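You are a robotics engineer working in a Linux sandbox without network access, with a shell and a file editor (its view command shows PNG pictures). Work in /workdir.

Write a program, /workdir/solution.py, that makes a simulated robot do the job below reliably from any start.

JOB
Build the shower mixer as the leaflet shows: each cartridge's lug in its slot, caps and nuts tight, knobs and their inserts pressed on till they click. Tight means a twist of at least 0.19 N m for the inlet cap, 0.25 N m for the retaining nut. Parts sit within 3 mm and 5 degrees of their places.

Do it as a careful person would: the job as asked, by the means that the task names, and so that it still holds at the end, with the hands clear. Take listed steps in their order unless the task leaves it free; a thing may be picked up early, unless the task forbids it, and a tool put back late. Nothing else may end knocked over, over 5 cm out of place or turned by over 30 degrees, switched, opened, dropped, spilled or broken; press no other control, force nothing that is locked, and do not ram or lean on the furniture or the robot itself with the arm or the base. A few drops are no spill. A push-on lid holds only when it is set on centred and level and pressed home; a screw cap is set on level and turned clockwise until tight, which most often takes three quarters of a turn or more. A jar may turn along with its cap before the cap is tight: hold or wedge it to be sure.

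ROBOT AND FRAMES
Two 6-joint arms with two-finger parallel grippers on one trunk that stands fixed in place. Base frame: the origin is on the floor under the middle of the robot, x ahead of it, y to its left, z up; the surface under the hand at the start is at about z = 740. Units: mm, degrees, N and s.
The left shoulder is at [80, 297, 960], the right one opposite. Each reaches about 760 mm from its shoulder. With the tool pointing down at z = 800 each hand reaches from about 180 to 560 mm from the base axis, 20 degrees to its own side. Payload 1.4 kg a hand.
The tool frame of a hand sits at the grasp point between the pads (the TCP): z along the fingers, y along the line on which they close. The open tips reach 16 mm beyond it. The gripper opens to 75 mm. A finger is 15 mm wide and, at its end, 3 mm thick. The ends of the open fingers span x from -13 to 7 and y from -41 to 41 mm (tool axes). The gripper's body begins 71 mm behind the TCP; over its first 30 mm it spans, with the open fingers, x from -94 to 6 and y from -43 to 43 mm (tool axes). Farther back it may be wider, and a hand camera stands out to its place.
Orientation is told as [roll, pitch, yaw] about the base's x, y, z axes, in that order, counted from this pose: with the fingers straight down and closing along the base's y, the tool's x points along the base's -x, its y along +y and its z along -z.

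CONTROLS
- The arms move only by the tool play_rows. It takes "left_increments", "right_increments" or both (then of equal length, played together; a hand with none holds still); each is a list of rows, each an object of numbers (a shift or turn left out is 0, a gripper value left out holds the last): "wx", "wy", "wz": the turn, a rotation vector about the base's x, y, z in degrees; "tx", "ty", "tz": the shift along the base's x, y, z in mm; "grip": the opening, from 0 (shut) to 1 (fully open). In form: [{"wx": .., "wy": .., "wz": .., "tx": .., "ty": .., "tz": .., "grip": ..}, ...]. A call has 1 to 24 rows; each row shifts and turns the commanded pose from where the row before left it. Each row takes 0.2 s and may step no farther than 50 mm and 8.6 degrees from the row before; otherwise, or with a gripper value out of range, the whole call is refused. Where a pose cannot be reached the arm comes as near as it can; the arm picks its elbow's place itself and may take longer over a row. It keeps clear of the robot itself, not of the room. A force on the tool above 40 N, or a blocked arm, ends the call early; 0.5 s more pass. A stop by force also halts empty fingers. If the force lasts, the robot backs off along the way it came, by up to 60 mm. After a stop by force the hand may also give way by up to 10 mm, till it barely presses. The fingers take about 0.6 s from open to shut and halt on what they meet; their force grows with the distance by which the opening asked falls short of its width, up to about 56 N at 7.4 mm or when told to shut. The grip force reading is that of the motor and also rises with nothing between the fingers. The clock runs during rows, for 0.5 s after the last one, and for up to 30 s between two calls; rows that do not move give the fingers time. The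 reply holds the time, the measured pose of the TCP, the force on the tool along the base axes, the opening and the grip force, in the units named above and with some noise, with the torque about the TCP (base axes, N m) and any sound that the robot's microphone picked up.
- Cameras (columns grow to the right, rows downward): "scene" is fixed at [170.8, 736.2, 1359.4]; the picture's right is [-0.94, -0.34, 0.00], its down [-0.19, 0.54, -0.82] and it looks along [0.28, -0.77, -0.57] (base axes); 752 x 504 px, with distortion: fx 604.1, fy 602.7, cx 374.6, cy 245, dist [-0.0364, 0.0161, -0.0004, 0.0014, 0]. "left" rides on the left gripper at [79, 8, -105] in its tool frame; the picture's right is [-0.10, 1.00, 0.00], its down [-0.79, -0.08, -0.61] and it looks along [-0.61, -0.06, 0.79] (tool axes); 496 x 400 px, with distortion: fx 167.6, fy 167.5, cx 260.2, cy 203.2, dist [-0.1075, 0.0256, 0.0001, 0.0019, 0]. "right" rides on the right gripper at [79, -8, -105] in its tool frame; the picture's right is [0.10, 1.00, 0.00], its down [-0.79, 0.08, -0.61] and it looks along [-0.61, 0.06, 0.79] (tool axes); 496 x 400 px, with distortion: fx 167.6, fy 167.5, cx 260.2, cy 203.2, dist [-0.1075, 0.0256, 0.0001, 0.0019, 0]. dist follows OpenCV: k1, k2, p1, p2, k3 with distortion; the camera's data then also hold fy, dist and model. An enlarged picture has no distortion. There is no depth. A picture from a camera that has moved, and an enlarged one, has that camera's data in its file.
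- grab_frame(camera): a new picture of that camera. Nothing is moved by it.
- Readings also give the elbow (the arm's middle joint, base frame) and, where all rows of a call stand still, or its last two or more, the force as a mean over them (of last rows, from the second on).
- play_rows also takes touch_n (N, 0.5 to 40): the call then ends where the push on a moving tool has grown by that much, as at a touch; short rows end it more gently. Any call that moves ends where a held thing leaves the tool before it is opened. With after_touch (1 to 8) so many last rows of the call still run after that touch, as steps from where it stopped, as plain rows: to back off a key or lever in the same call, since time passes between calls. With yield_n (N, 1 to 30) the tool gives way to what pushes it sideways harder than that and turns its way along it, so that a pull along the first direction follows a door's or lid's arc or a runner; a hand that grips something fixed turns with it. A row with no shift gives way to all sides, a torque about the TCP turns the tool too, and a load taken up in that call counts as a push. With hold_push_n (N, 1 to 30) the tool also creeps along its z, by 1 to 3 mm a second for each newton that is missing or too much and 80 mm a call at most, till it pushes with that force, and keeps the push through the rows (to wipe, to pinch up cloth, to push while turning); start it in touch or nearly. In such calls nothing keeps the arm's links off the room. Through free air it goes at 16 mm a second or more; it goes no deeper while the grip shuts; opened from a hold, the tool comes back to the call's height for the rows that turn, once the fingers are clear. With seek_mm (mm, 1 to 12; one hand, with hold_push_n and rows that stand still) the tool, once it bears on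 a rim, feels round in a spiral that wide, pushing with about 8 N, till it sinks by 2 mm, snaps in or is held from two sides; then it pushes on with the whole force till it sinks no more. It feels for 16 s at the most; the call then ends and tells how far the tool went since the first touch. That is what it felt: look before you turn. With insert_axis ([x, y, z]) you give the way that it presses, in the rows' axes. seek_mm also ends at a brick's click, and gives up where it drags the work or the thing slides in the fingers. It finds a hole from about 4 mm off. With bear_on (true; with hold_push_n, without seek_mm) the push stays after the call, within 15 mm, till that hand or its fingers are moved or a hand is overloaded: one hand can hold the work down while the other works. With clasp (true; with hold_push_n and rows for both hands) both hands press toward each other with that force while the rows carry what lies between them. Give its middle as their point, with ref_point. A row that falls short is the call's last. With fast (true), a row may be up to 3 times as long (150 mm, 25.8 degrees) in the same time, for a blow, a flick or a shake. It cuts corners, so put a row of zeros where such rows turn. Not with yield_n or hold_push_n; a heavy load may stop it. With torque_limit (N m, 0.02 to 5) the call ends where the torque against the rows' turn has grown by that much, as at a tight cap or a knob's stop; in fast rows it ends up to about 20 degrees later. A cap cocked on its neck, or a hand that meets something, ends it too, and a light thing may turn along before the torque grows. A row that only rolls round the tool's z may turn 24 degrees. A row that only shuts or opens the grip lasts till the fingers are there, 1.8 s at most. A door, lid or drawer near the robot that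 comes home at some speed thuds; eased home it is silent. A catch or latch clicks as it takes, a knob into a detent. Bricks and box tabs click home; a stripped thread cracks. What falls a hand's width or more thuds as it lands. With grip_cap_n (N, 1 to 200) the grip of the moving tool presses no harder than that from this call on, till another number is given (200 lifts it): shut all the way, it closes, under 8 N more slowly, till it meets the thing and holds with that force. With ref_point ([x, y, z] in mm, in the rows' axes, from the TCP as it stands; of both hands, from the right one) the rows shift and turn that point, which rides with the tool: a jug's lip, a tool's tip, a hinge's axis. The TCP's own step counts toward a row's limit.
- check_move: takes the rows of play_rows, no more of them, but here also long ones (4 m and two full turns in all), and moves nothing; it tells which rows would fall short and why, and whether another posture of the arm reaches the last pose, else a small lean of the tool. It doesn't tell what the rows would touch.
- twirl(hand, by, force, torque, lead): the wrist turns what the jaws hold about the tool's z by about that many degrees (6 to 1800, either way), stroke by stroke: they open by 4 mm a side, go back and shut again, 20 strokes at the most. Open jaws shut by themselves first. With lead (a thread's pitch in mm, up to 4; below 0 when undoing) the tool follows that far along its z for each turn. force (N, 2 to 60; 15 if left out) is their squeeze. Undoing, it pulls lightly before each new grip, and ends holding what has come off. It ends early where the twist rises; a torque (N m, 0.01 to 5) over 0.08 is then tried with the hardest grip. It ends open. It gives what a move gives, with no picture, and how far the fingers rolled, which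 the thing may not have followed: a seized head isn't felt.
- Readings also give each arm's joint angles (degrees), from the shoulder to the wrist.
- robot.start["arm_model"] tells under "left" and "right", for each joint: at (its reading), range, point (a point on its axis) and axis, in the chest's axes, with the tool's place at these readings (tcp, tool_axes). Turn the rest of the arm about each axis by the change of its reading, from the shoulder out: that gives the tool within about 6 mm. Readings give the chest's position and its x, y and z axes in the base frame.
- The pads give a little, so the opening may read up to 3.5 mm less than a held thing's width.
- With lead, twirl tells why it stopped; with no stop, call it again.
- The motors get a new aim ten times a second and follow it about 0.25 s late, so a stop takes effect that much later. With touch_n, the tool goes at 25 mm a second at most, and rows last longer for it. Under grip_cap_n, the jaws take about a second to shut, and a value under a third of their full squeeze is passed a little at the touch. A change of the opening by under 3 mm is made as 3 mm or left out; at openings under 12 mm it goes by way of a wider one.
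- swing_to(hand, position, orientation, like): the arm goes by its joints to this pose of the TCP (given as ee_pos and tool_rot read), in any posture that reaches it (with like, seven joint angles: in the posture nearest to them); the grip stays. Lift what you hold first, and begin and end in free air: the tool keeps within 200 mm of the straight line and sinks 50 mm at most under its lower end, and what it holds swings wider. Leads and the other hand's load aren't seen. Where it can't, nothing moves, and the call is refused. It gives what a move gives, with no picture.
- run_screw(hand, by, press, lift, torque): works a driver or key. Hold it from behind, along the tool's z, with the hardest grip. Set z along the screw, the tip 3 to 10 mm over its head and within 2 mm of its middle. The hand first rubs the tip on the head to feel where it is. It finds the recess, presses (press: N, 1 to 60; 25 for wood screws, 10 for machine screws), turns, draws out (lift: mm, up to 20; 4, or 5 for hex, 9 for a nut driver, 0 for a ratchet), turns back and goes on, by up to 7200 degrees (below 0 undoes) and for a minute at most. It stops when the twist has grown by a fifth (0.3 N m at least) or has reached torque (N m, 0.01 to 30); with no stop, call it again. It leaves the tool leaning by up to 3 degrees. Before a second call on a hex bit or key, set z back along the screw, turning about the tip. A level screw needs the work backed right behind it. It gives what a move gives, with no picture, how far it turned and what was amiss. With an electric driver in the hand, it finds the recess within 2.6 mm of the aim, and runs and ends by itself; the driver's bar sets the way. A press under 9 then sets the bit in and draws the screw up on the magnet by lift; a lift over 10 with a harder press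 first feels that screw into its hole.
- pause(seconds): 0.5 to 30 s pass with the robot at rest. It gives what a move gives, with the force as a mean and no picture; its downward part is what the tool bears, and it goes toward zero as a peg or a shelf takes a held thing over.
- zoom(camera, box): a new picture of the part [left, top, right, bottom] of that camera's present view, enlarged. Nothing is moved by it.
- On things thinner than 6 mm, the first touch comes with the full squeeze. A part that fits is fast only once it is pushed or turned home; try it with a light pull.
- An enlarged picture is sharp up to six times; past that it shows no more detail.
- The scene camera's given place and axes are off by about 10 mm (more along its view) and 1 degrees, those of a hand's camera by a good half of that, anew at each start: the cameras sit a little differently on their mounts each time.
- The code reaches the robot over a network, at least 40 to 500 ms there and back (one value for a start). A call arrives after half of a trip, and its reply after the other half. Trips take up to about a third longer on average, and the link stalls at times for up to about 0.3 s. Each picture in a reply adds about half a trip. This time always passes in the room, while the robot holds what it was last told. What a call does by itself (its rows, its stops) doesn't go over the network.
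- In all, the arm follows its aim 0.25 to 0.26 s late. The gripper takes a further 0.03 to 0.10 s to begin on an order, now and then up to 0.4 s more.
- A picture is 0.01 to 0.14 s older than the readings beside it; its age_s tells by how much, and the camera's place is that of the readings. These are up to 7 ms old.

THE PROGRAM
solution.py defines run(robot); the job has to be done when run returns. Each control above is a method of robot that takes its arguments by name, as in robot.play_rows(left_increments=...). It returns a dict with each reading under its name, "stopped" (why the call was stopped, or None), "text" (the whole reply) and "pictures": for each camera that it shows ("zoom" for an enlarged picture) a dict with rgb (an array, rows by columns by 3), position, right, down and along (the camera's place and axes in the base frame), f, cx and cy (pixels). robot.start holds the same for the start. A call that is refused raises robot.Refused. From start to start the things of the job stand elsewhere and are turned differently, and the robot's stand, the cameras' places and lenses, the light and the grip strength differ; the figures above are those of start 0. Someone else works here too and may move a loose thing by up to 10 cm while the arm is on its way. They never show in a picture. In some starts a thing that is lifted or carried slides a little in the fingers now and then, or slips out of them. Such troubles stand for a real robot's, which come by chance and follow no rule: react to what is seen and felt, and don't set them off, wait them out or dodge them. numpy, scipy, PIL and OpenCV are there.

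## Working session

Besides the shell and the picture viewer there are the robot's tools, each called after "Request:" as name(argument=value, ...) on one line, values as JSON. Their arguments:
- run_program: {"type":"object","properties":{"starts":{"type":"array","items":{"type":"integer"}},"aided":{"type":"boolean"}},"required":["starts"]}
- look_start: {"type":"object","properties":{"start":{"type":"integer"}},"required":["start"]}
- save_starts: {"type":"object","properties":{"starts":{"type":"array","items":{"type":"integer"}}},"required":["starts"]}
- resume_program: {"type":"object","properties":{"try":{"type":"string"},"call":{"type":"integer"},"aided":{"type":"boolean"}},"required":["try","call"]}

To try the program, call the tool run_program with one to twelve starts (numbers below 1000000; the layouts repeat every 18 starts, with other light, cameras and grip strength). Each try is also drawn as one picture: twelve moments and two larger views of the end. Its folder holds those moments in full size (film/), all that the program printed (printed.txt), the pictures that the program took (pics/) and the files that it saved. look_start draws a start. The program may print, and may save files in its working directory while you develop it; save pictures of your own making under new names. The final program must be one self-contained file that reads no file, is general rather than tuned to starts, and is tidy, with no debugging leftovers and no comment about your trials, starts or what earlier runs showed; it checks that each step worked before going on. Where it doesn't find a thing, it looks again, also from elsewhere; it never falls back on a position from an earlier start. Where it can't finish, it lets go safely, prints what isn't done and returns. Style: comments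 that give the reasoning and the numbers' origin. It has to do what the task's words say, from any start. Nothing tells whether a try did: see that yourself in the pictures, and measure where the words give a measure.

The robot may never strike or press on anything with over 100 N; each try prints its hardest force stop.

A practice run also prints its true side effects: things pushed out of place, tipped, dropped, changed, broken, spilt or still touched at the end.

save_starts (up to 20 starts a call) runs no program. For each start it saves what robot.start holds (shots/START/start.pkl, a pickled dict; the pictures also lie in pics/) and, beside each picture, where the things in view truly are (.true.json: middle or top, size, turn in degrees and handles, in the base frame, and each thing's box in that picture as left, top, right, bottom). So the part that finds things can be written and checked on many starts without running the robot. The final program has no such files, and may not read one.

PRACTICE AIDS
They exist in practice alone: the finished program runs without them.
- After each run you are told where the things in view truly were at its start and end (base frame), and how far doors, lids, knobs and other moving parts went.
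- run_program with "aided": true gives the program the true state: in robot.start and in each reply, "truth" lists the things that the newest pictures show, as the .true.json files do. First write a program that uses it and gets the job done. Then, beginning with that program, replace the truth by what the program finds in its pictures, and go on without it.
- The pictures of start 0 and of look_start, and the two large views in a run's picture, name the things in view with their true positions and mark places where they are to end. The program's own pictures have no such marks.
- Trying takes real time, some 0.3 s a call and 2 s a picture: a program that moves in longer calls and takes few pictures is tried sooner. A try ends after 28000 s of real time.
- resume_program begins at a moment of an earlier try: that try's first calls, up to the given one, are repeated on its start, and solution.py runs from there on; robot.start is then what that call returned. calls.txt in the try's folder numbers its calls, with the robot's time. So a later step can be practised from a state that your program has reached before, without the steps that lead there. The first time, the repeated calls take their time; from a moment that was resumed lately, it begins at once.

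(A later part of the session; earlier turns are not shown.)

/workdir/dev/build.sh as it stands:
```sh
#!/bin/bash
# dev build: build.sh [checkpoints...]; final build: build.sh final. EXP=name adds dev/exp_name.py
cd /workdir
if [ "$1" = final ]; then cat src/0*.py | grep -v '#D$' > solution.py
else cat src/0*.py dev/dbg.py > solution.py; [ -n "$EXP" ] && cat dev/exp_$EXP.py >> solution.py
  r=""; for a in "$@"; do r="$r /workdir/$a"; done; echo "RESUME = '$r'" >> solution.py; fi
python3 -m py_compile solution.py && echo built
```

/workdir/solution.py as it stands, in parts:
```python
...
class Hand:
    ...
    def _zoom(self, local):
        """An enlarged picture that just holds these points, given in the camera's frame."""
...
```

View /workdir/tmp/m.png

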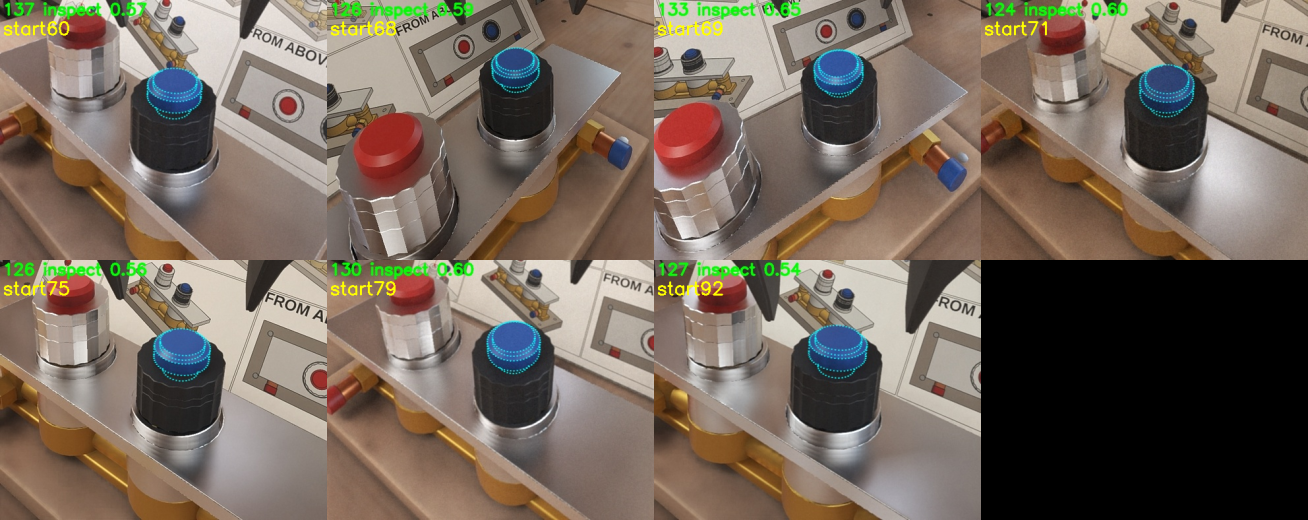

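```bash
cd /workdir && cp -r src old/src_084 && dev/build.sh final && awk 'length>100{print FILENAME": "FNR}' solution.py; grep -n "log(\|snap(\|stash(\|truth\|#D\|peek(\|open(" solution.py | grep -v "np.log(\|hand.open(\|def open\|self.open(" ; grep -n -i "trial\|start [0-9]\|earlier run\|tried\|TODO" solution.py; python3 -m pyflakes solution.py 2>&1 | head; wc -l solution.py; sed -n 1,32p solution.py
```

```text
built
752:    # From readings to the truth and back.
1300:# The tool's yaws that are tried, from straight out: to hold a standing part, and a fallen one.
python3.13: No module named pyflakes
2413 solution.py
"""Builds the shower mixer from its loose parts, in the order of the leaflet.

The arms' readings are off by centimetres, while the parts fit to a millimetre or less. So the
hand cameras lay the known outline of the mixer, and of the part in the fingers, on a picture
before every fine move, and what error is left is taken up by feel: a part is set down just short
of its place and dragged over it till it drops in. A step counts as done only when a look shows
the part home and, for caps, nuts, knobs and inserts, it has been tightened or pressed.
"""

import copy
import itertools
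import re
from collections import Counter, namedtuple
from contextlib import suppress

import cv2
import numpy as np
from scipy.spatial import ConvexHull
from scipy.spatial.transform import Rotation

# ---------------------------------------------------------------------------------------------
# Geometry. Lengths are in mm, angles in degrees.
# ---------------------------------------------------------------------------------------------

EX, EY, EZ = np.eye(3)
TOOL_DOWN = np.diag([-1.0, 1.0, -1.0])      # the tool's axes at roll = pitch = yaw = 0


def unit(v):
    return v / (np.linalg.norm(v, axis=-1, keepdims=True) + 1e-12)
```

Request:
run_program(starts=[100,101,102,103,104,105,106])

```text
start 100: the program ran to its end; ended at 3026 s after 1808 calls; force stops 0; side effects: none; picture: runs/084_start100/film.png
truly, at the start (base frame, mm): check valve middle [603.0, 71.0, 748.0], turned -84.0 degrees; inlet filter middle [458.0, -248.0, 747.0], turned 79.0 degrees; check valve middle [384.0, 110.0, 748.0], turned -155.0 degrees; inlet filter middle [426.0, 129.0, 747.0], turned -130.0 degrees; thermostatic cartridge middle [527.0, 89.0, 780.0], turned 82.0 degrees; trim sleeve middle [596.0, 133.0, 761.0], turned -68.0 degrees; diverter cartridge middle [555.0, -313.0, 774.0], turned 147.0 degrees; trim sleeve middle [463.0, -390.0, 761.0], turned 78.0 degrees; temperature stop ring middle [350.0, -77.0, 745.0], turned -91.0 degrees; face plate middle [452.0, -85.0, 744.0], turned -93.0 degrees; inlet cap middle [343.0, -169.0, 750.0], turned 14.0 degrees; inlet cap middle [383.0, -413.0, 750.0], turned 116.0 degrees; retaining nut middle [374.0, 55.0, 746.0], turned 10.0 degrees; temperature knob middle [371.0, 175.0, 756.0], turned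 55.0 degrees; knob insert middle [515.0, 167.0, 748.0], turned -65.0 degrees; retaining nut middle [606.0, -450.0, 746.0], turned 148.0 degrees
truly, at the end (base frame, mm): check valve middle [570.0, -204.0, 774.0], turned -117.0 degrees; inlet filter middle [570.0, -205.0, 788.0], turned 98.0 degrees; check valve middle [570.0, -16.0, 774.0], turned -175.0 degrees; inlet filter middle [570.0, -16.0, 788.0], turned -158.0 degrees; thermostatic cartridge middle [568.0, -73.0, 806.0], turned -91.0 degrees; trim sleeve middle [570.0, -73.0, 809.0], turned -88.0 degrees; diverter cartridge middle [568.0, -147.0, 812.0], turned -89.0 degrees; trim sleeve middle [571.0, -147.0, 809.0], turned 107.0 degrees; temperature stop ring middle [569.0, -74.0, 816.0], turned -105.0 degrees; face plate middle [561.0, -110.0, 825.0], turned -90.0 degrees; inlet cap middle [570.0, -16.0, 799.0], turned 14.0 degrees; inlet cap middle [570.0, -204.0, 799.0], turned 146.0 degrees; retaining nut middle [570.0, -73.0, 804.0], turned -12.0 degrees; temperature knob middle [371.0, 175.0, 756.0], turned 55.0 degrees; knob insert middle [515.0, 167.0, 748.0], turned -65.0 degrees; retaining nut middle [570.0, -147.0, 804.0], turned 172.0 degrees
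Stopped: no face plate was found. Not fitted: face plate, temperature knob, flow knob, red knob insert, blue knob insert.

start 101: the program ran to its end; ended at 3057 s after 1690 calls; force stops 0; side effects: none; picture: runs/084_start101/film.png
truly, at the start (base frame, mm): check valve middle [352.0, -131.0, 748.0], turned -144.0 degrees; inlet filter middle [325.0, 230.0, 747.0], turned -57.0 degrees; check valve middle [539.0, 242.0, 748.0], turned 154.0 degrees; inlet filter middle [368.0, -227.0, 747.0], turned -9.0 degrees; thermostatic cartridge middle [429.0, 295.0, 780.0], turned -151.0 degrees; trim sleeve middle [500.0, 316.0, 761.0], turned 103.0 degrees; diverter cartridge middle [607.0, -182.0, 774.0], turned 57.0 degrees; trim sleeve middle [511.0, -150.0, 761.0], turned 89.0 degrees; temperature stop ring middle [284.0, 232.0, 745.0], turned 15.0 degrees; face plate middle [400.0, 28.0, 744.0], turned -90.0 degrees; inlet cap middle [504.0, -209.0, 750.0], turned 99.0 degrees; inlet cap middle [422.0, -216.0, 750.0], turned 123.0 degrees; retaining nut middle [484.0, 223.0, 746.0], turned -103.0 degrees; temperature knob middle [399.0, 207.0, 756.0], turned 75.0 degrees; knob insert middle [352.0, 286.0, 748.0], turned 69.0 degrees; retaining nut middle [320.0, 110.0, 746.0], turned -148.0 degrees
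truly, at the end (base frame, mm): check valve middle [520.0, -54.0, 774.0], turned -143.0 degrees; inlet filter middle [519.0, 134.0, 788.0], turned -68.0 degrees; check valve middle [520.0, 134.0, 774.0], turned 144.0 degrees; inlet filter middle [520.0, -53.0, 788.0], turned 8.0 degrees; thermostatic cartridge middle [518.0, 77.0, 806.0], turned -91.0 degrees; trim sleeve middle [521.0, 77.0, 809.0], turned 94.0 degrees; diverter cartridge middle [518.0, 3.0, 812.0], turned -88.0 degrees; trim sleeve middle [520.0, 2.0, 809.0], turned 104.0 degrees; temperature stop ring middle [519.0, 78.0, 816.0], turned -14.0 degrees; face plate middle [521.0, 40.0, 818.0], turned -91.0 degrees; inlet cap middle [520.0, 134.0, 799.0], turned 134.0 degrees; inlet cap middle [520.0, -54.0, 799.0], turned 139.0 degrees; retaining nut middle [520.0, 77.0, 804.0], turned -120.0 degrees; temperature knob middle [519.0, 77.0, 847.0], turned 56.0 degrees; knob insert middle [520.0, 77.0, 864.0], turned 47.0 degrees; retaining nut middle [520.0, 3.0, 804.0], turned -148.0 degrees
The mixer is built.

start 102: the program ran to its end; ended at 2476 s after 1767 calls; force stops 0; side effects: none; picture: runs/084_start102/film.png
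truly, at the start (base frame, mm): check valve middle [463.0, -14.0, 748.0], turned 18.0 degrees; inlet filter middle [518.0, -445.0, 747.0], turned 167.0 degrees; check valve middle [379.0, -33.0, 748.0], turned -57.0 degrees; inlet filter middle [457.0, -331.0, 747.0], turned -37.0 degrees; thermostatic cartridge middle [370.0, -132.0, 780.0], turned -162.0 degrees; trim sleeve middle [582.0, 68.0, 761.0], turned -73.0 degrees; diverter cartridge middle [670.0, -420.0, 774.0], turned 111.0 degrees; trim sleeve middle [310.0, -439.0, 761.0], turned 123.0 degrees; temperature stop ring middle [701.0, 124.0, 745.0], turned -76.0 degrees; face plate middle [450.0, -160.0, 744.0], turned -90.0 degrees; inlet cap middle [371.0, -324.0, 750.0], turned -147.0 degrees; inlet cap middle [310.0, -31.0, 750.0], turned 101.0 degrees; retaining nut middle [501.0, 136.0, 746.0], turned -79.0 degrees; temperature knob middle [449.0, 56.0, 756.0], turned -49.0 degrees; knob insert middle [510.0, -76.0, 748.0], turned 12.0 degrees; retaining nut middle [512.0, -364.0, 746.0], turned -13.0 degrees
truly, at the end (base frame, mm): check valve middle [570.0, -66.0, 774.0], turned 8.0 degrees; inlet filter middle [570.0, -254.0, 788.0], turned -173.0 degrees; check valve middle [569.0, -254.0, 774.0], turned -94.0 degrees; inlet filter middle [571.0, -66.0, 788.0], turned -14.0 degrees; thermostatic cartridge middle [568.0, -123.0, 806.0], turned -90.0 degrees; trim sleeve middle [571.0, -123.0, 809.0], turned -121.0 degrees; diverter cartridge middle [568.0, -197.0, 812.0], turned -91.0 degrees; trim sleeve middle [571.0, -197.0, 809.0], turned 169.0 degrees; temperature stop ring middle [570.0, -123.0, 816.0], turned -148.0 degrees; face plate middle [571.0, -159.0, 818.0], turned -91.0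 degrees; inlet cap middle [570.0, -254.0, 799.0], turned -142.0 degrees; inlet cap middle [570.0, -66.0, 799.0], turned 85.0 degrees; retaining nut middle [570.0, -123.0, 804.0], turned -106.0 degrees; temperature knob middle [569.0, -123.0, 847.0], turned -73.0 degrees; knob insert middle [569.0, -123.0, 864.0], turned 31.0 degrees; retaining nut middle [570.0, -197.0, 804.0], turned 7.0 degrees
The mixer is built.

start 103: the program ran to its end; ended at 3164 s after 2057 calls; force stops 0; side effects: none; picture: runs/084_start103/film.png
truly, at the start (base frame, mm): check valve middle [332.0, -16.0, 748.0], turned 89.0 degrees; inlet filter middle [567.0, 209.0, 747.0], turned -12.0 degrees; check valve middle [471.0, -86.0, 748.0], turned -136.0 degrees; inlet filter middle [394.0, -156.0, 747.0], turned -35.0 degrees; thermostatic cartridge middle [451.0, 326.0, 780.0], turned 75.0 degrees; trim sleeve middle [625.0, 258.0, 761.0], turned 179.0 degrees; diverter cartridge middle [351.0, -213.0, 774.0], turned 59.0 degrees; trim sleeve middle [595.0, -151.0, 761.0], turned -153.0 degrees; temperature stop ring middle [428.0, 259.0, 745.0], turned 95.0 degrees; face plate middle [443.0, 89.0, 744.0], turned -95.0 degrees; inlet cap middle [343.0, 112.0, 750.0], turned -46.0 degrees; inlet cap middle [360.0, -59.0, 750.0], turned -162.0 degrees; retaining nut middle [359.0, 242.0, 746.0], turned 111.0 degrees; temperature knob middle [701.0, 313.0, 756.0], turned -47.0 degrees; knob insert middle [548.0, 296.0, 748.0], turned 120.0 degrees; retaining nut middle [637.0, -2.0, 746.0], turned 65.0 degrees
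truly, at the end (base frame, mm): check valve middle [570.0, 134.0, 774.0], turned 121.0 degrees; inlet filter middle [570.0, 134.0, 788.0], turned -21.0 degrees; check valve middle [570.0, -54.0, 773.0], turned -139.0 degrees; inlet filter middle [570.0, -54.0, 789.0], turned -30.0 degrees; thermostatic cartridge middle [568.0, 77.0, 806.0], turned -90.0 degrees; trim sleeve middle [571.0, 77.0, 809.0], turned 157.0 degrees; diverter cartridge middle [568.0, 3.0, 812.0], turned -92.0 degrees; trim sleeve middle [571.0, 3.0, 809.0], turned -137.0 degrees; temperature stop ring middle [570.0, 77.0, 816.0], turned 78.0 degrees; face plate middle [571.0, 40.0, 818.0], turned -90.0 degrees; inlet cap middle [570.0, 134.0, 799.0], turned -31.0 degrees; inlet cap middle [570.0, -54.0, 799.0], turned -178.0 degrees; retaining nut middle [570.0, 77.0, 804.0], turned 94.0 degrees; temperature knob middle [570.0, 77.0, 847.0], turned -78.0 degrees; knob insert middle [570.0, 77.0, 864.0], turned 96.0 degrees; retaining nut middle [570.0, 3.0, 804.0], turned 89.0 degrees
The mixer is built.

start 104: the program ran to its end; ended at 2424 s after 1710 calls; force stops 1, the hardest at 40 N; side effects: none; picture: runs/084_start104/film.png
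truly, at the start (base frame, mm): check valve middle [312.0, 80.0, 748.0], turned -77.0 degrees; inlet filter middle [422.0, -354.0, 747.0], turned -109.0 degrees; check valve middle [324.0, -40.0, 748.0], turned -64.0 degrees; inlet filter middle [319.0, 18.0, 747.0], turned 93.0 degrees; thermostatic cartridge middle [297.0, 222.0, 780.0], turned -127.0 degrees; trim sleeve middle [496.0, 127.0, 761.0], turned -134.0 degrees; diverter cartridge middle [419.0, -299.0, 774.0], turned 151.0 degrees; trim sleeve middle [530.0, -255.0, 761.0], turned -96.0 degrees; temperature stop ring middle [658.0, 214.0, 745.0], turned 74.0 degrees; face plate middle [402.0, -58.0, 744.0], turned -93.0 degrees; inlet cap middle [323.0, -131.0, 750.0], turned -33.0 degrees; inlet cap middle [296.0, -211.0, 750.0], turned 100.0 degrees; retaining nut middle [395.0, 173.0, 746.0], turned 159.0 degrees; temperature knob middle [469.0, 210.0, 756.0], turned -63.0 degrees; knob insert middle [316.0, 170.0, 748.0], turned 167.0 degrees; retaining nut middle [564.0, -338.0, 746.0], turned 148.0 degrees
truly, at the end (base frame, mm): check valve middle [520.0, 35.0, 774.0], turned -66.0 degrees; inlet filter middle [520.0, -154.0, 788.0], turned -83.0 degrees; check valve middle [520.0, -154.0, 774.0], turned -92.0 degrees; inlet filter middle [519.0, 34.0, 788.0], turned 97.0 degrees; thermostatic cartridge middle [518.0, -23.0, 806.0], turned -91.0 degrees; trim sleeve middle [520.0, -22.0, 809.0], turned -148.0 degrees; diverter cartridge middle [518.0, -97.0, 812.0], turned -90.0 degrees; trim sleeve middle [521.0, -97.0, 809.0], turned -77.0 degrees; temperature stop ring middle [520.0, -23.0, 816.0], turned 26.0 degrees; face plate middle [521.0, -59.0, 818.0], turned -90.0 degrees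; inlet cap middle [520.0, 34.0, 799.0], turned -3.0 degrees; inlet cap middle [520.0, -154.0, 799.0], turned 72.0 degrees; retaining nut middle [520.0, -23.0, 804.0], turned 141.0 degrees; temperature knob middle [520.0, -23.0, 847.0], turned -87.0 degrees; knob insert middle [520.0, -23.0, 864.0], turned 135.0 degrees; retaining nut middle [520.0, -97.0, 804.0], turned 177.0 degrees
The mixer is built.

start 105: the program ran to its end; ended at 2326 s after 1657 calls; force stops 0; side effects: none; picture: runs/084_start105/film.png
truly, at the start (base frame, mm): check valve middle [489.0, 306.0, 748.0], turned -24.0 degrees; inlet filter middle [335.0, 277.0, 747.0], turned 165.0 degrees; check valve middle [296.0, -86.0, 748.0], turned 166.0 degrees; inlet filter middle [374.0, 357.0, 747.0], turned 119.0 degrees; thermostatic cartridge middle [432.0, 267.0, 780.0], turned 172.0 degrees; trim sleeve middle [327.0, 221.0, 761.0], turned -108.0 degrees; diverter cartridge middle [548.0, -114.0, 774.0], turned -116.0 degrees; trim sleeve middle [498.0, -196.0, 761.0], turned -41.0 degrees; temperature stop ring middle [596.0, 140.0, 745.0], turned 92.0 degrees; face plate middle [411.0, 33.0, 744.0], turned 97.0 degrees; inlet cap middle [418.0, 210.0, 750.0], turned 153.0 degrees; inlet cap middle [306.0, -8.0, 750.0], turned 67.0 degrees; retaining nut middle [558.0, 275.0, 746.0], turned 110.0 degrees; temperature knob middle [594.0, 356.0, 756.0], turned 67.0 degrees; knob insert middle [464.0, 382.0, 748.0], turned -20.0 degrees; retaining nut middle [304.0, -146.0, 746.0], turned -119.0 degrees
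truly, at the end (base frame, mm): check valve middle [520.0, 184.0, 774.0], turned -39.0 degrees; inlet filter middle [521.0, -4.0, 788.0], turned 142.0 degrees; check valve middle [520.0, -3.0, 774.0], turned -175.0 degrees; inlet filter middle [521.0, 184.0, 788.0], turned 105.0 degrees; thermostatic cartridge middle [518.0, 127.0, 806.0], turned -91.0 degrees; trim sleeve middle [521.0, 127.0, 809.0], turned -113.0 degrees; diverter cartridge middle [518.0, 53.0, 812.0], turned -90.0 degrees; trim sleeve middle [521.0, 53.0, 809.0], turned -16.0 degrees; temperature stop ring middle [520.0, 128.0, 816.0], turned 81.0 degrees; face plate middle [522.0, 90.0, 818.0], turned 90.0 degrees; inlet cap middle [520.0, 184.0, 799.0], turned 154.0 degrees; inlet cap middle [520.0, -4.0, 799.0], turned 93.0 degrees; retaining nut middle [520.0, 127.0, 804.0], turned 95.0 degrees; temperature knob middle [520.0, 127.0, 847.0], turned 40.0 degrees; knob insert middle [520.0, 127.0, 864.0], turned -53.0 degrees; retaining nut middle [520.0, 53.0, 804.0], turned -90.0 degrees
The mixer is built.

start 106: the program ran to its end; ended at 2255 s after 1566 calls; force stops 0; side effects: none; picture: runs/084_start106/film.png
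truly, at the start (base frame, mm): check valve middle [393.0, 182.0, 748.0], turned 8.0 degrees; inlet filter middle [344.0, 166.0, 747.0], turned -113.0 degrees; check valve middle [395.0, 289.0, 748.0], turned 101.0 degrees; inlet filter middle [333.0, -318.0, 747.0], turned -33.0 degrees; thermostatic cartridge middle [296.0, 220.0, 780.0], turned -81.0 degrees; trim sleeve middle [576.0, 182.0, 761.0], turned -72.0 degrees; diverter cartridge middle [584.0, 3.0, 774.0], turned -146.0 degrees; trim sleeve middle [388.0, -156.0, 761.0], turned -86.0 degrees; temperature stop ring middle [437.0, 183.0, 745.0], turned 91.0 degrees; face plate middle [384.0, 7.0, 744.0], turned 87.0 degrees; inlet cap middle [369.0, 228.0, 750.0], turned -104.0 degrees; inlet cap middle [307.0, -33.0, 750.0], turned 54.0 degrees; retaining nut middle [294.0, 58.0, 746.0], turned -108.0 degrees; temperature knob middle [456.0, 243.0, 756.0], turned -94.0 degrees; knob insert middle [556.0, 243.0, 748.0], turned 20.0 degrees; retaining nut middle [315.0, -151.0, 746.0], turned -70.0 degrees
truly, at the end (base frame, mm): check valve middle [520.0, -104.0, 774.0], turned -26.0 degrees; inlet filter middle [521.0, 84.0, 788.0], turned -137.0 degrees; check valve middle [520.0, 83.0, 774.0], turned 74.0 degrees; inlet filter middle [520.0, -104.0, 788.0], turned -19.0 degrees; thermostatic cartridge middle [518.0, 27.0, 806.0], turned -91.0 degrees; trim sleeve middle [521.0, 27.0, 809.0], turned -90.0 degrees; trim sleeve middle [521.0, -48.0, 809.0], turned -81.0 degrees; temperature stop ring middle [519.0, 26.0, 816.0], turned 78.0 degrees; face plate middle [522.0, -10.0, 818.0], turned 89.0 degrees; inlet cap middle [520.0, 84.0, 799.0], turned -119.0 degrees; inlet cap middle [520.0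, -104.0, 799.0], turned 29.0 degrees; retaining nut middle [520.0, 27.0, 804.0], turned -92.0 degrees; temperature knob middle [520.0, 27.0, 847.0], turned -117.0 degrees; knob insert middle [520.0, 27.0, 864.0], turned 4.0 degrees; retaining nut middle [520.0, -47.0, 804.0], turned -79.0 degrees; flow knob middle [519.0, -47.0, 844.0], turned 107.0 degrees
The mixer is built.
```

```bash
cd /workdir; ls runs/084_start100 runs/084_start100/film; ls runs/084_start100/pics | wc -l; grep -n -i "left the tool\|thud\|stopped" runs/084_start100/calls.txt | cut -c1-200 | tail -15; head -3 runs/084_start100/calls.txt | cut -c1-300; grep -n -i "force" runs/084_start104/calls.txt | grep -i stop | cut -c1-250 | head
```

```text
runs/084_start100:
calls.txt
film
film.png
pics
printed.txt
solution.py

runs/084_start100/film:
00_0s.png
01_72s.png
02_140s.png
03_279s.png
04_541s.png
05_750s.png
06_1028s.png
07_1271s.png
08_1736s.png
09_2380s.png
10_2643s.png
11_3026s.png
674
1 2.3 s play_rows
2 6.5 s play_rows
3 11.6 s play_rows
```

View /workdir/runs/084_start100/film.png

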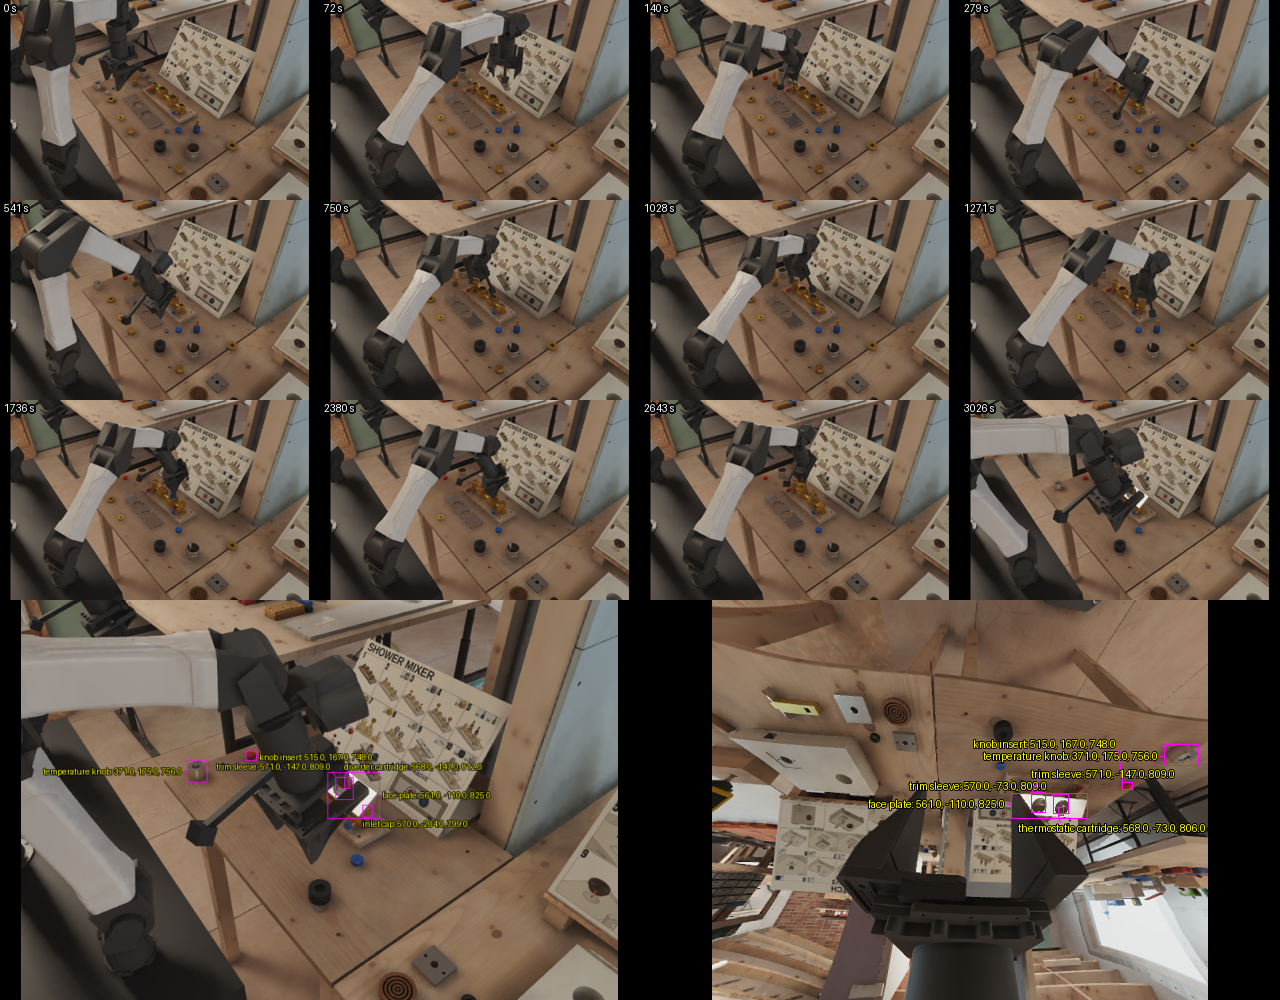

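```bash
cd /workdir && ls runs/084_start100/pics | tail -8; tail -175 runs/084_start100/calls.txt | awk '{printf "%s:%s:%s ", $1, $2, substr($4,1,4)}' | fold -w 240; echo; cat runs/084_start100/pics/$(ls runs/084_start100/pics | grep json | tail -1) | head -c 900
```

```text
977_zoom.json
977_zoom.png
980_zoom.json
980_zoom.png
990_zoom.json
990_zoom.png
993_zoom.json
993_zoom.png
1634:2741.8:play 1635:2747.6:play 1636:2748.8:play 1637:2752.9:play 1638:2753.2:zoom 1639:2753.9:zoom 1640:2757.0:play 1641:2757.4:zoom 1642:2759.4:play 1643:2759.8:zoom 1644:2761.4:play 1645:2762.7:play 1646:2763.8:play 1647:2765.0:play 16
48:2766.3:play 1649:2767.6:play 1650:2768.8:play 1651:2770.1:play 1652:2771.4:play 1653:2772.6:play 1654:2774.2:play 1655:2775.9:play 1656:2778.0:play 1657:2778.3:zoom 1658:2783.9:play 1659:2784.2:zoom 1660:2786.5:play 1661:2788.9:play 1662
:2790.1:play 1663:2791.4:play 1664:2792.6:play 1665:2793.9:play 1666:2795.2:play 1667:2796.4:play 1668:2796.8:zoom 1669:2798.6:play 1670:2804.4:play 1671:2804.7:zoom 1672:2809.0:play 1673:2810.3:play 1674:2811.5:play 1675:2813.4:play 1676:2
814.4:play 1677:2816.5:play 1678:2816.8:zoom 1679:2818.9:play 1680:2822.9:play 1681:2823.2:zoom 1682:2824.0:zoom 1683:2827.0:play 1684:2827.4:zoom 1685:2829.2:play 1686:2829.6:zoom 1687:2831.2:play 1688:2832.5:play 1689:2833.8:play 1690:283
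5.1:play 1691:2836.3:play 1692:2837.7:play 1693:2839.6:play 1694:2840.0:zoom 1695:2844.6:play 1696:2844.9:zoom 1697:2846.9:play 1698:2849.0:play 1699:2850.3:play 1700:2851.5:play 1701:2851.9:zoom 1702:2853.5:play 1703:2855.9:play 1704:2857.
1:play 1705:2860.1:play 1706:2860.5:zoom 1707:2862.2:play 1708:2865.5:play 1709:2865.9:zoom 1710:2867.8:play 1711:2873.1:play 1712:2873.5:zoom 1713:2874.2:zoom 1714:2874.7:zoom 1715:2875.3:zoom 1716:2875.9:zoom 1717:2878.7:play 1718:2879.1:
zoom 1719:2879.8:zoom 1720:2880.4:zoom 1721:2885.2:play 1722:2885.6:zoom 1723:2886.2:zoom 1724:2887.0:zoom 1725:2887.8:zoom 1726:2890.6:play 1727:2896.3:play 1728:2897.8:play 1729:2903.5:play 1730:2903.8:zoom 1731:2904.5:zoom 1732:2905.0:zo
om 1733:2905.6:zoom 1734:2906.1:zoom 1735:2908.7:play 1736:2909.0:zoom 1737:2909.8:zoom 1738:2910.3:zoom 1739:2914.8:play 1740:2915.1:zoom 1741:2915.8:zoom 1742:2918.5:play 1743:2922.6:play 1744:2922.9:zoom 1745:2923.7:zoom 1746:2924.2:zoom
 1747:2924.7:zoom 1748:2925.4:zoom 1749:2928.0:play 1750:2928.3:zoom 1751:2929.1:zoom 1752:2929.7:zoom 1753:2933.9:play 1754:2934.3:zoom 1755:2935.0:zoom 1756:2937.7:play 1757:2943.2:play 1758:2946.9:play 1759:2947.2:zoom 1760:2948.0:zoom 1
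761:2948.5:zoom 1762:2949.0:zoom 1763:2949.6:zoom 1764:2952.4:play 1765:2952.8:zoom 1766:2953.6:zoom 1767:2954.2:zoom 1768:2958.5:play 1769:2959.0:zoom 1770:2959.7:zoom 1771:2960.6:zoom 1772:2961.5:zoom 1773:2964.6:play 1774:2970.3:play 177
5:2971.3:play 1776:2971.8:zoom 1777:2972.5:zoom 1778:2973.0:zoom 1779:2973.5:zoom 1780:2974.0:zoom 1781:2976.8:play 1782:2977.3:zoom 1783:2978.0:zoom 1784:2978.5:zoom 1785:2983.3:play 1786:2983.9:zoom 1787:2984.6:zoom 1788:2985.5:zoom 1789:
2986.4:zoom 1790:2989.5:play 1791:2995.3:play 1792:2996.7:play 1793:3002.0:play 1794:3002.3:zoom 1795:3003.1:zoom 1796:3003.6:zoom 1797:3004.1:zoom 1798:3004.8:zoom 1799:3007.5:play 1800:3007.9:zoom 1801:3008.7:zoom 1802:3009.2:zoom 1803:30
14.1:play 1804:3014.4:zoom 1805:3015.2:zoom 1806:3018.2:play 1807:3020.6:play 1808:3026.0:play 
{"position": [454.2, -20.5, 899.2], "right": [0.3843, 0.9222, -0.0421], "down": [0.308, -0.085, 0.9476], "along": [0.8703, -0.3771, -0.3167], "f": 487.5, "cx": 307.6, "cy": 426.8, "age_s": 0.039}
```

```bash
cd /workdir && cat > dev/sheet.py <<'EOF'
import sys, cv2, numpy as np
run=sys.argv[1]; ims=[]
for n in sys.argv[2:]:
    im=cv2.imread('/workdir/runs/%s/pics/%03d_zoom.png'%(run,int(n)))
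    if im is None: continue
    im=cv2.rotate(cv2.convertScaleAbs(im,alpha=1.2),cv2.ROTATE_180); s=min(400/im.shape[1],300/im.shape[0])
    im=cv2.resize(im,None,fx=s,fy=s,interpolation=cv2.INTER_AREA); o=np.zeros((300,400,3),np.uint8); o[:im.shape[0],:im.shape[1]]=im
    cv2.putText(o,n,(4,18),0,.6,(0,255,0),2); ims.append(o)
while len(ims)%3: ims.append(np.zeros_like(ims[0]))
cv2.imwrite('/workdir/tmp/m.png',np.vstack([np.hstack(ims[i:i+3]) for i in range(0,len(ims),3)]))
EOF
python3 dev/sheet.py 084_start100 1686 1694 1696 1701 1706 1709 1712 1718 1722
```

```text
[ WARN:0@0.027] global loadsave.cpp:275 findDecoder imread_('/workdir/runs/084_start100/pics/1686_zoom.png'): can't open/read file: check file path/integrity
[ WARN:0@0.040] global loadsave.cpp:275 findDecoder imread_('/workdir/runs/084_start100/pics/1696_zoom.png'): can't open/read file: check file path/integrity
[ WARN:0@0.040] global loadsave.cpp:275 findDecoder imread_('/workdir/runs/084_start100/pics/1701_zoom.png'): can't open/read file: check file path/integrity
[ WARN:0@0.040] global loadsave.cpp:275 findDecoder imread_('/workdir/runs/084_start100/pics/1706_zoom.png'): can't open/read file: check file path/integrity
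[ WARN:0@0.040] global loadsave.cpp:275 findDecoder imread_('/workdir/runs/084_start100/pics/1709_zoom.png'): can't open/read file: check file path/integrity
[ WARN:0@0.050] global loadsave.cpp:275 findDecoder imread_('/workdir/runs/084_start100/pics/1718_zoom.png'): can't open/read file: check file path/integrity
[ WARN:0@0.050] global loadsave.cpp:275 findDecoder imread_('/workdir/runs/084_start100/pics/1722_zoom.png'): can't open/read file: check file path/integrity
```

View /workdir/tmp/m.png

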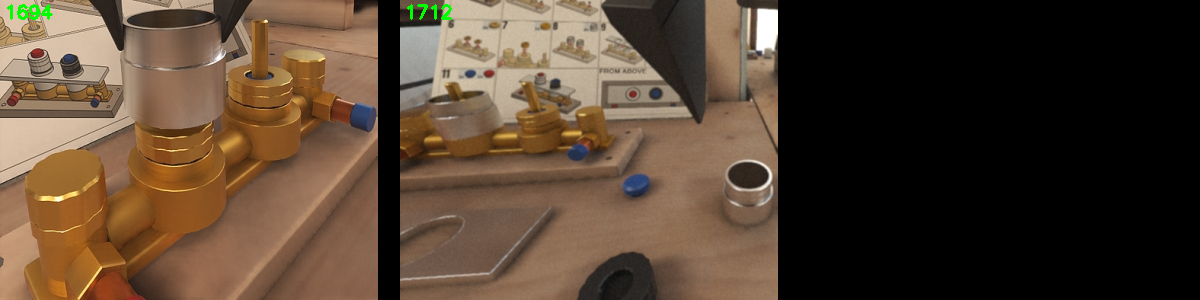

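```bash
cd /workdir && awk '/=== STEP 13/,/=== STEP 14/' runs/083_start69/log.txt | grep -v "^ fix\|steered\|stage\|\[s" | cut -c1-150; grep -h -A1 "^ inspect" runs/0[78]*/log.txt >/dev/null; for f in runs/07[129]*/log.txt runs/08[03]*/log.txt; do awk '/=== STEP 13/,/=== STEP 14/' $f | grep "^ inspect\|TROUBLE\|nudged" | awk '{printf "%s %s %s %s %s %s| ", $1,$2,$3,$4,$5,$6} END{print ""}'; done | awk -F'|' 'NF>2' | cut -c1-330
```

```text
=== STEP 13 face plate call 1543 time 2679.3 cpu 130.42
PICK face plate [-108.58, -58.2, 0.0] left 30 7.06 -0.0 3.67
 see face plate 0.71 [0.51, 0.86, -0.57, 0.39, 0.52, 0.59]
 see face plate 0.72 [-0.62, -0.28, -0.11, 0.17, 0.3, 0.06]
 shut 26.5 54.3
   TEXT 1562 stopped in row 5 (left hand): the held thing left the tool; the commanded pose is now the measured one
  STOP left stopped in row 5 (left hand): the held thing left the tool; the commanded pose is now the measured one [-0.2, -0.3, -0.8] [0.0, 0.02, -0.0
TROUBLE the face plate has slipped out of the fingers T 
 inspect 0.35 [0.49, 0.62, -6.24] 1.81 T 
 inspect 0.36 [-0.04, 0.76, 8.01] 0.26 T 
found [('face plate', 0, 0.67, [-115.0, -53.0, 0.0])] missing []
PICK face plate [-114.67, -52.95, 0.0] left 30 6.9 0.0 3.66
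 see face plate 0.72 [0.53, 0.85, -0.73, 0.34, 0.58, 0.4]
 see face plate 0.72 [-0.23, 0.64, -0.25, 0.22, 0.25, 0.21]
 shut 26.5 54.0
 hold 0.73 0.73 [0.21, -0.53, 0.71, -0.02, -0.0, 0.09] 26.5
 hold 0.71 0.71 [0.15, 0.09, -0.16, -0.01, 0.0, 0.07] 26.5
 host 0.72 [-0.92, 37.49, 90.52] -0.09
 host 0.73 [0.95, -37.32, 90.75] -0.25
 hold 0.74 0.74 [-0.13, -0.1, 0.18, 0.03, -0.01, -0.01] 26.5
 hover [1.14, -0.83, 0.0] 4.15 0.39
 swept [2.03, -0.55, 84.85] [0.05, 1.49, 0.48, -0.83, 0.12, -0.02] T 
 SET face plate 0 [2.54, -0.23, -2.82] beyond -0.83 [-1.6, -0.4, 2.2] 0.69 T 
 WIG [2.11, -0.11, -3.26] beyond -1.43 [-2.7, 0.4, 1.1] 0.77 T 
 inspect 0.73 [1.73, -0.2, 0.23] 0.47 T 
=== STEP 14 temperature knob call 1629 time 2824.9 cpu 140.18
TROUBLE the right arm was stopped| inspect 0.32 [0.18, 0.2, 0.49] 0.54| inspect 0.31 [-0.46, 0.62, 8.17] 3.21| TROUBLE the right arm was stopped| inspect 0.31 [-0.14, -0.12, 8.82] 2.16| inspect 0.29 [-0.42, 0.17, 7.6] 4.47| inspect 0.71 [1.91, 0.91, -0.04] 0.32| 
TROUBLE the face plate has slipped| inspect 0.32 [0.51, 0.33, -4.83] 7.61| inspect 0.31 [0.37, 0.01, 8.34] 2.22| inspect 0.76 [1.64, -0.82, -0.61] 1.6| 
TROUBLE the face plate has slipped| inspect 0.35 [0.49, 0.62, -6.24] 1.81| inspect 0.36 [-0.04, 0.76, 8.01] 0.26| inspect 0.73 [1.73, -0.2, 0.23] 0.47| 
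```

```bash
cd /workdir && grep -c zoom runs/084_start100/calls.txt; ls runs/084_start100/pics | grep png | sort -n | tail -100 | tr '\n' ' ' | sed 's/_zoom.png//g'; echo; ls runs/084_start100/pics | grep png | wc -l; N=$(ls runs/084_start100/pics | grep png | sort -n | tail -70 | head -12 | sed 's/_zoom.png//'); python3 dev/sheet.py 084_start100 $N
```

```text
334
1638 1645 1648 1656 1662 1663 1665 1667 1673 1675 1684 1691 1694 1697 1700 1707 1712 1713 1715 1717 1731 1734 1743 1746 1753 1756 1757 1759 1761 1769 1771 1776 1781 1784 1787 1788 1789 1790 1791 1793 1794 1795 1797 1798 1799 1800 1805 1806 1807 1808 1809 1811 1812 1813 1815 1816 1819 1820 1821 1822 1823 1825 1826 1827 1830 1831 1835 1836 1837 1838 1839 1841 1842 1843 1845 1846 1847 1848 1852 1853 1854 1855 1856 1858 1859 1860 1862 1863 1864 1865 1870 1871 1872 1873 1874 1876 1877 1878 1880 1881 
337
```

View /workdir/tmp/m.png

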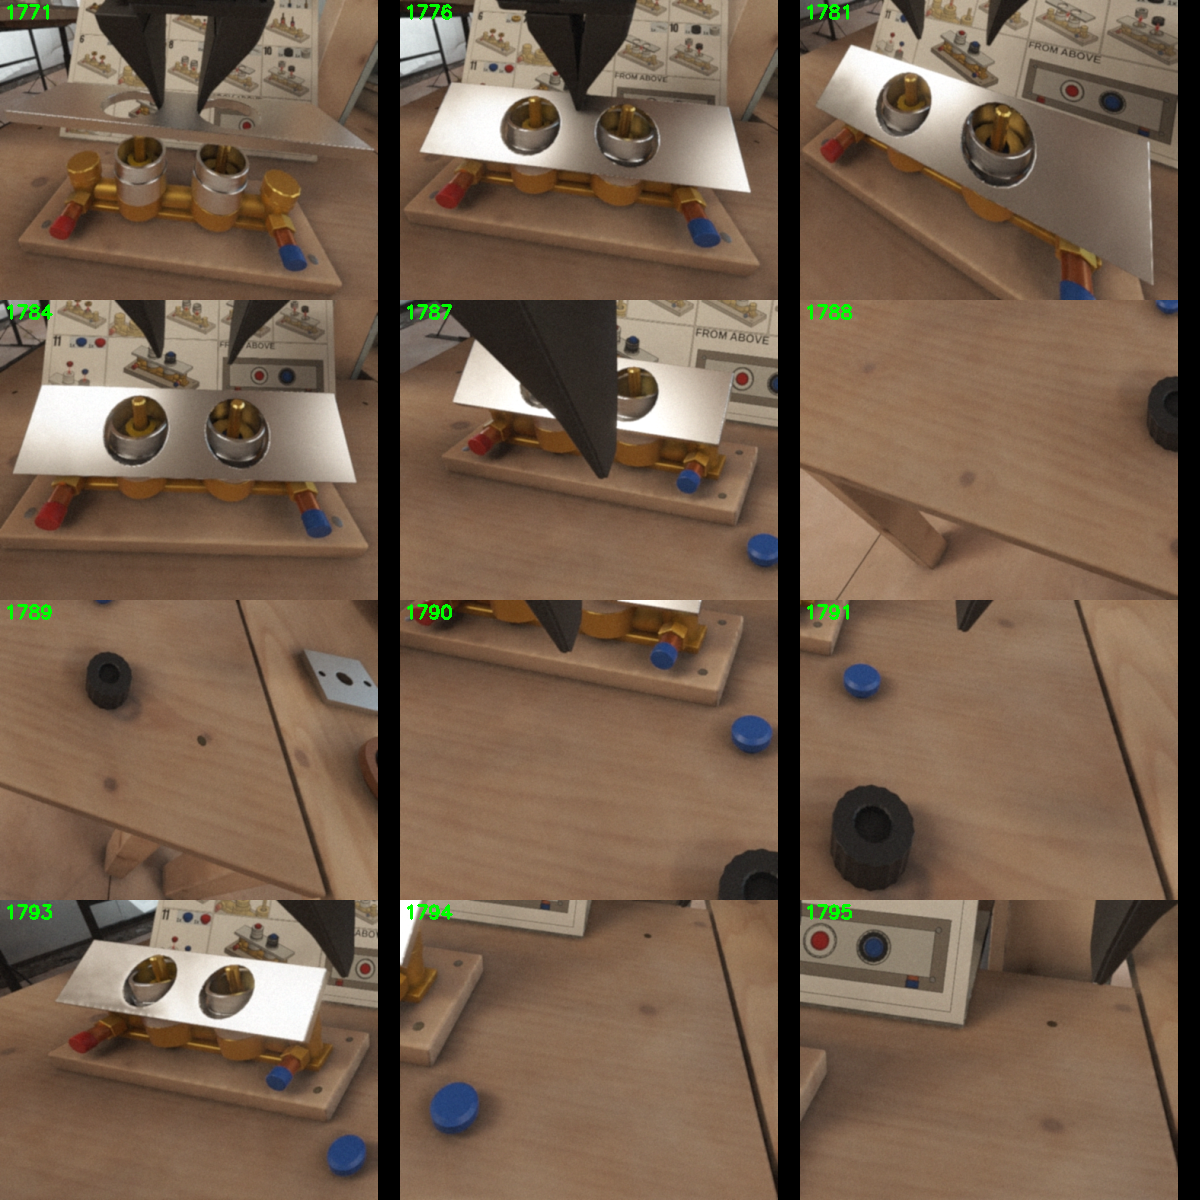

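```bash
cd /workdir && cp solution.py old/final_084.py && cat > dev/lasts.py <<'EOF'
import sys, glob, os, cv2, numpy as np
ims=[]
for r in sorted(glob.glob('/workdir/runs/%s_*'%sys.argv[1])):
    f=max(glob.glob(r+'/pics/*_zoom.png'),key=lambda p:int(os.path.basename(p).split('_')[0]))
    im=cv2.rotate(cv2.convertScaleAbs(cv2.imread(f),alpha=1.2),cv2.ROTATE_180); s=min(320/im.shape[1],260/im.shape[0])
    im=cv2.resize(im,None,fx=s,fy=s,interpolation=cv2.INTER_AREA); o=np.zeros((260,320,3),np.uint8); o[:im.shape[0],:im.shape[1]]=im
    cv2.putText(o,r.split('_')[-1],(4,18),0,.6,(0,255,0),2); ims.append(o)
while len(ims)%4: ims.append(np.zeros_like(ims[0]))
cv2.imwrite('/workdir/tmp/m.png',np.vstack([np.hstack(ims[i:i+4]) for i in range(0,len(ims),4)]))
EOF
python3 dev/lasts.py 084
```

```text
(no output)
```

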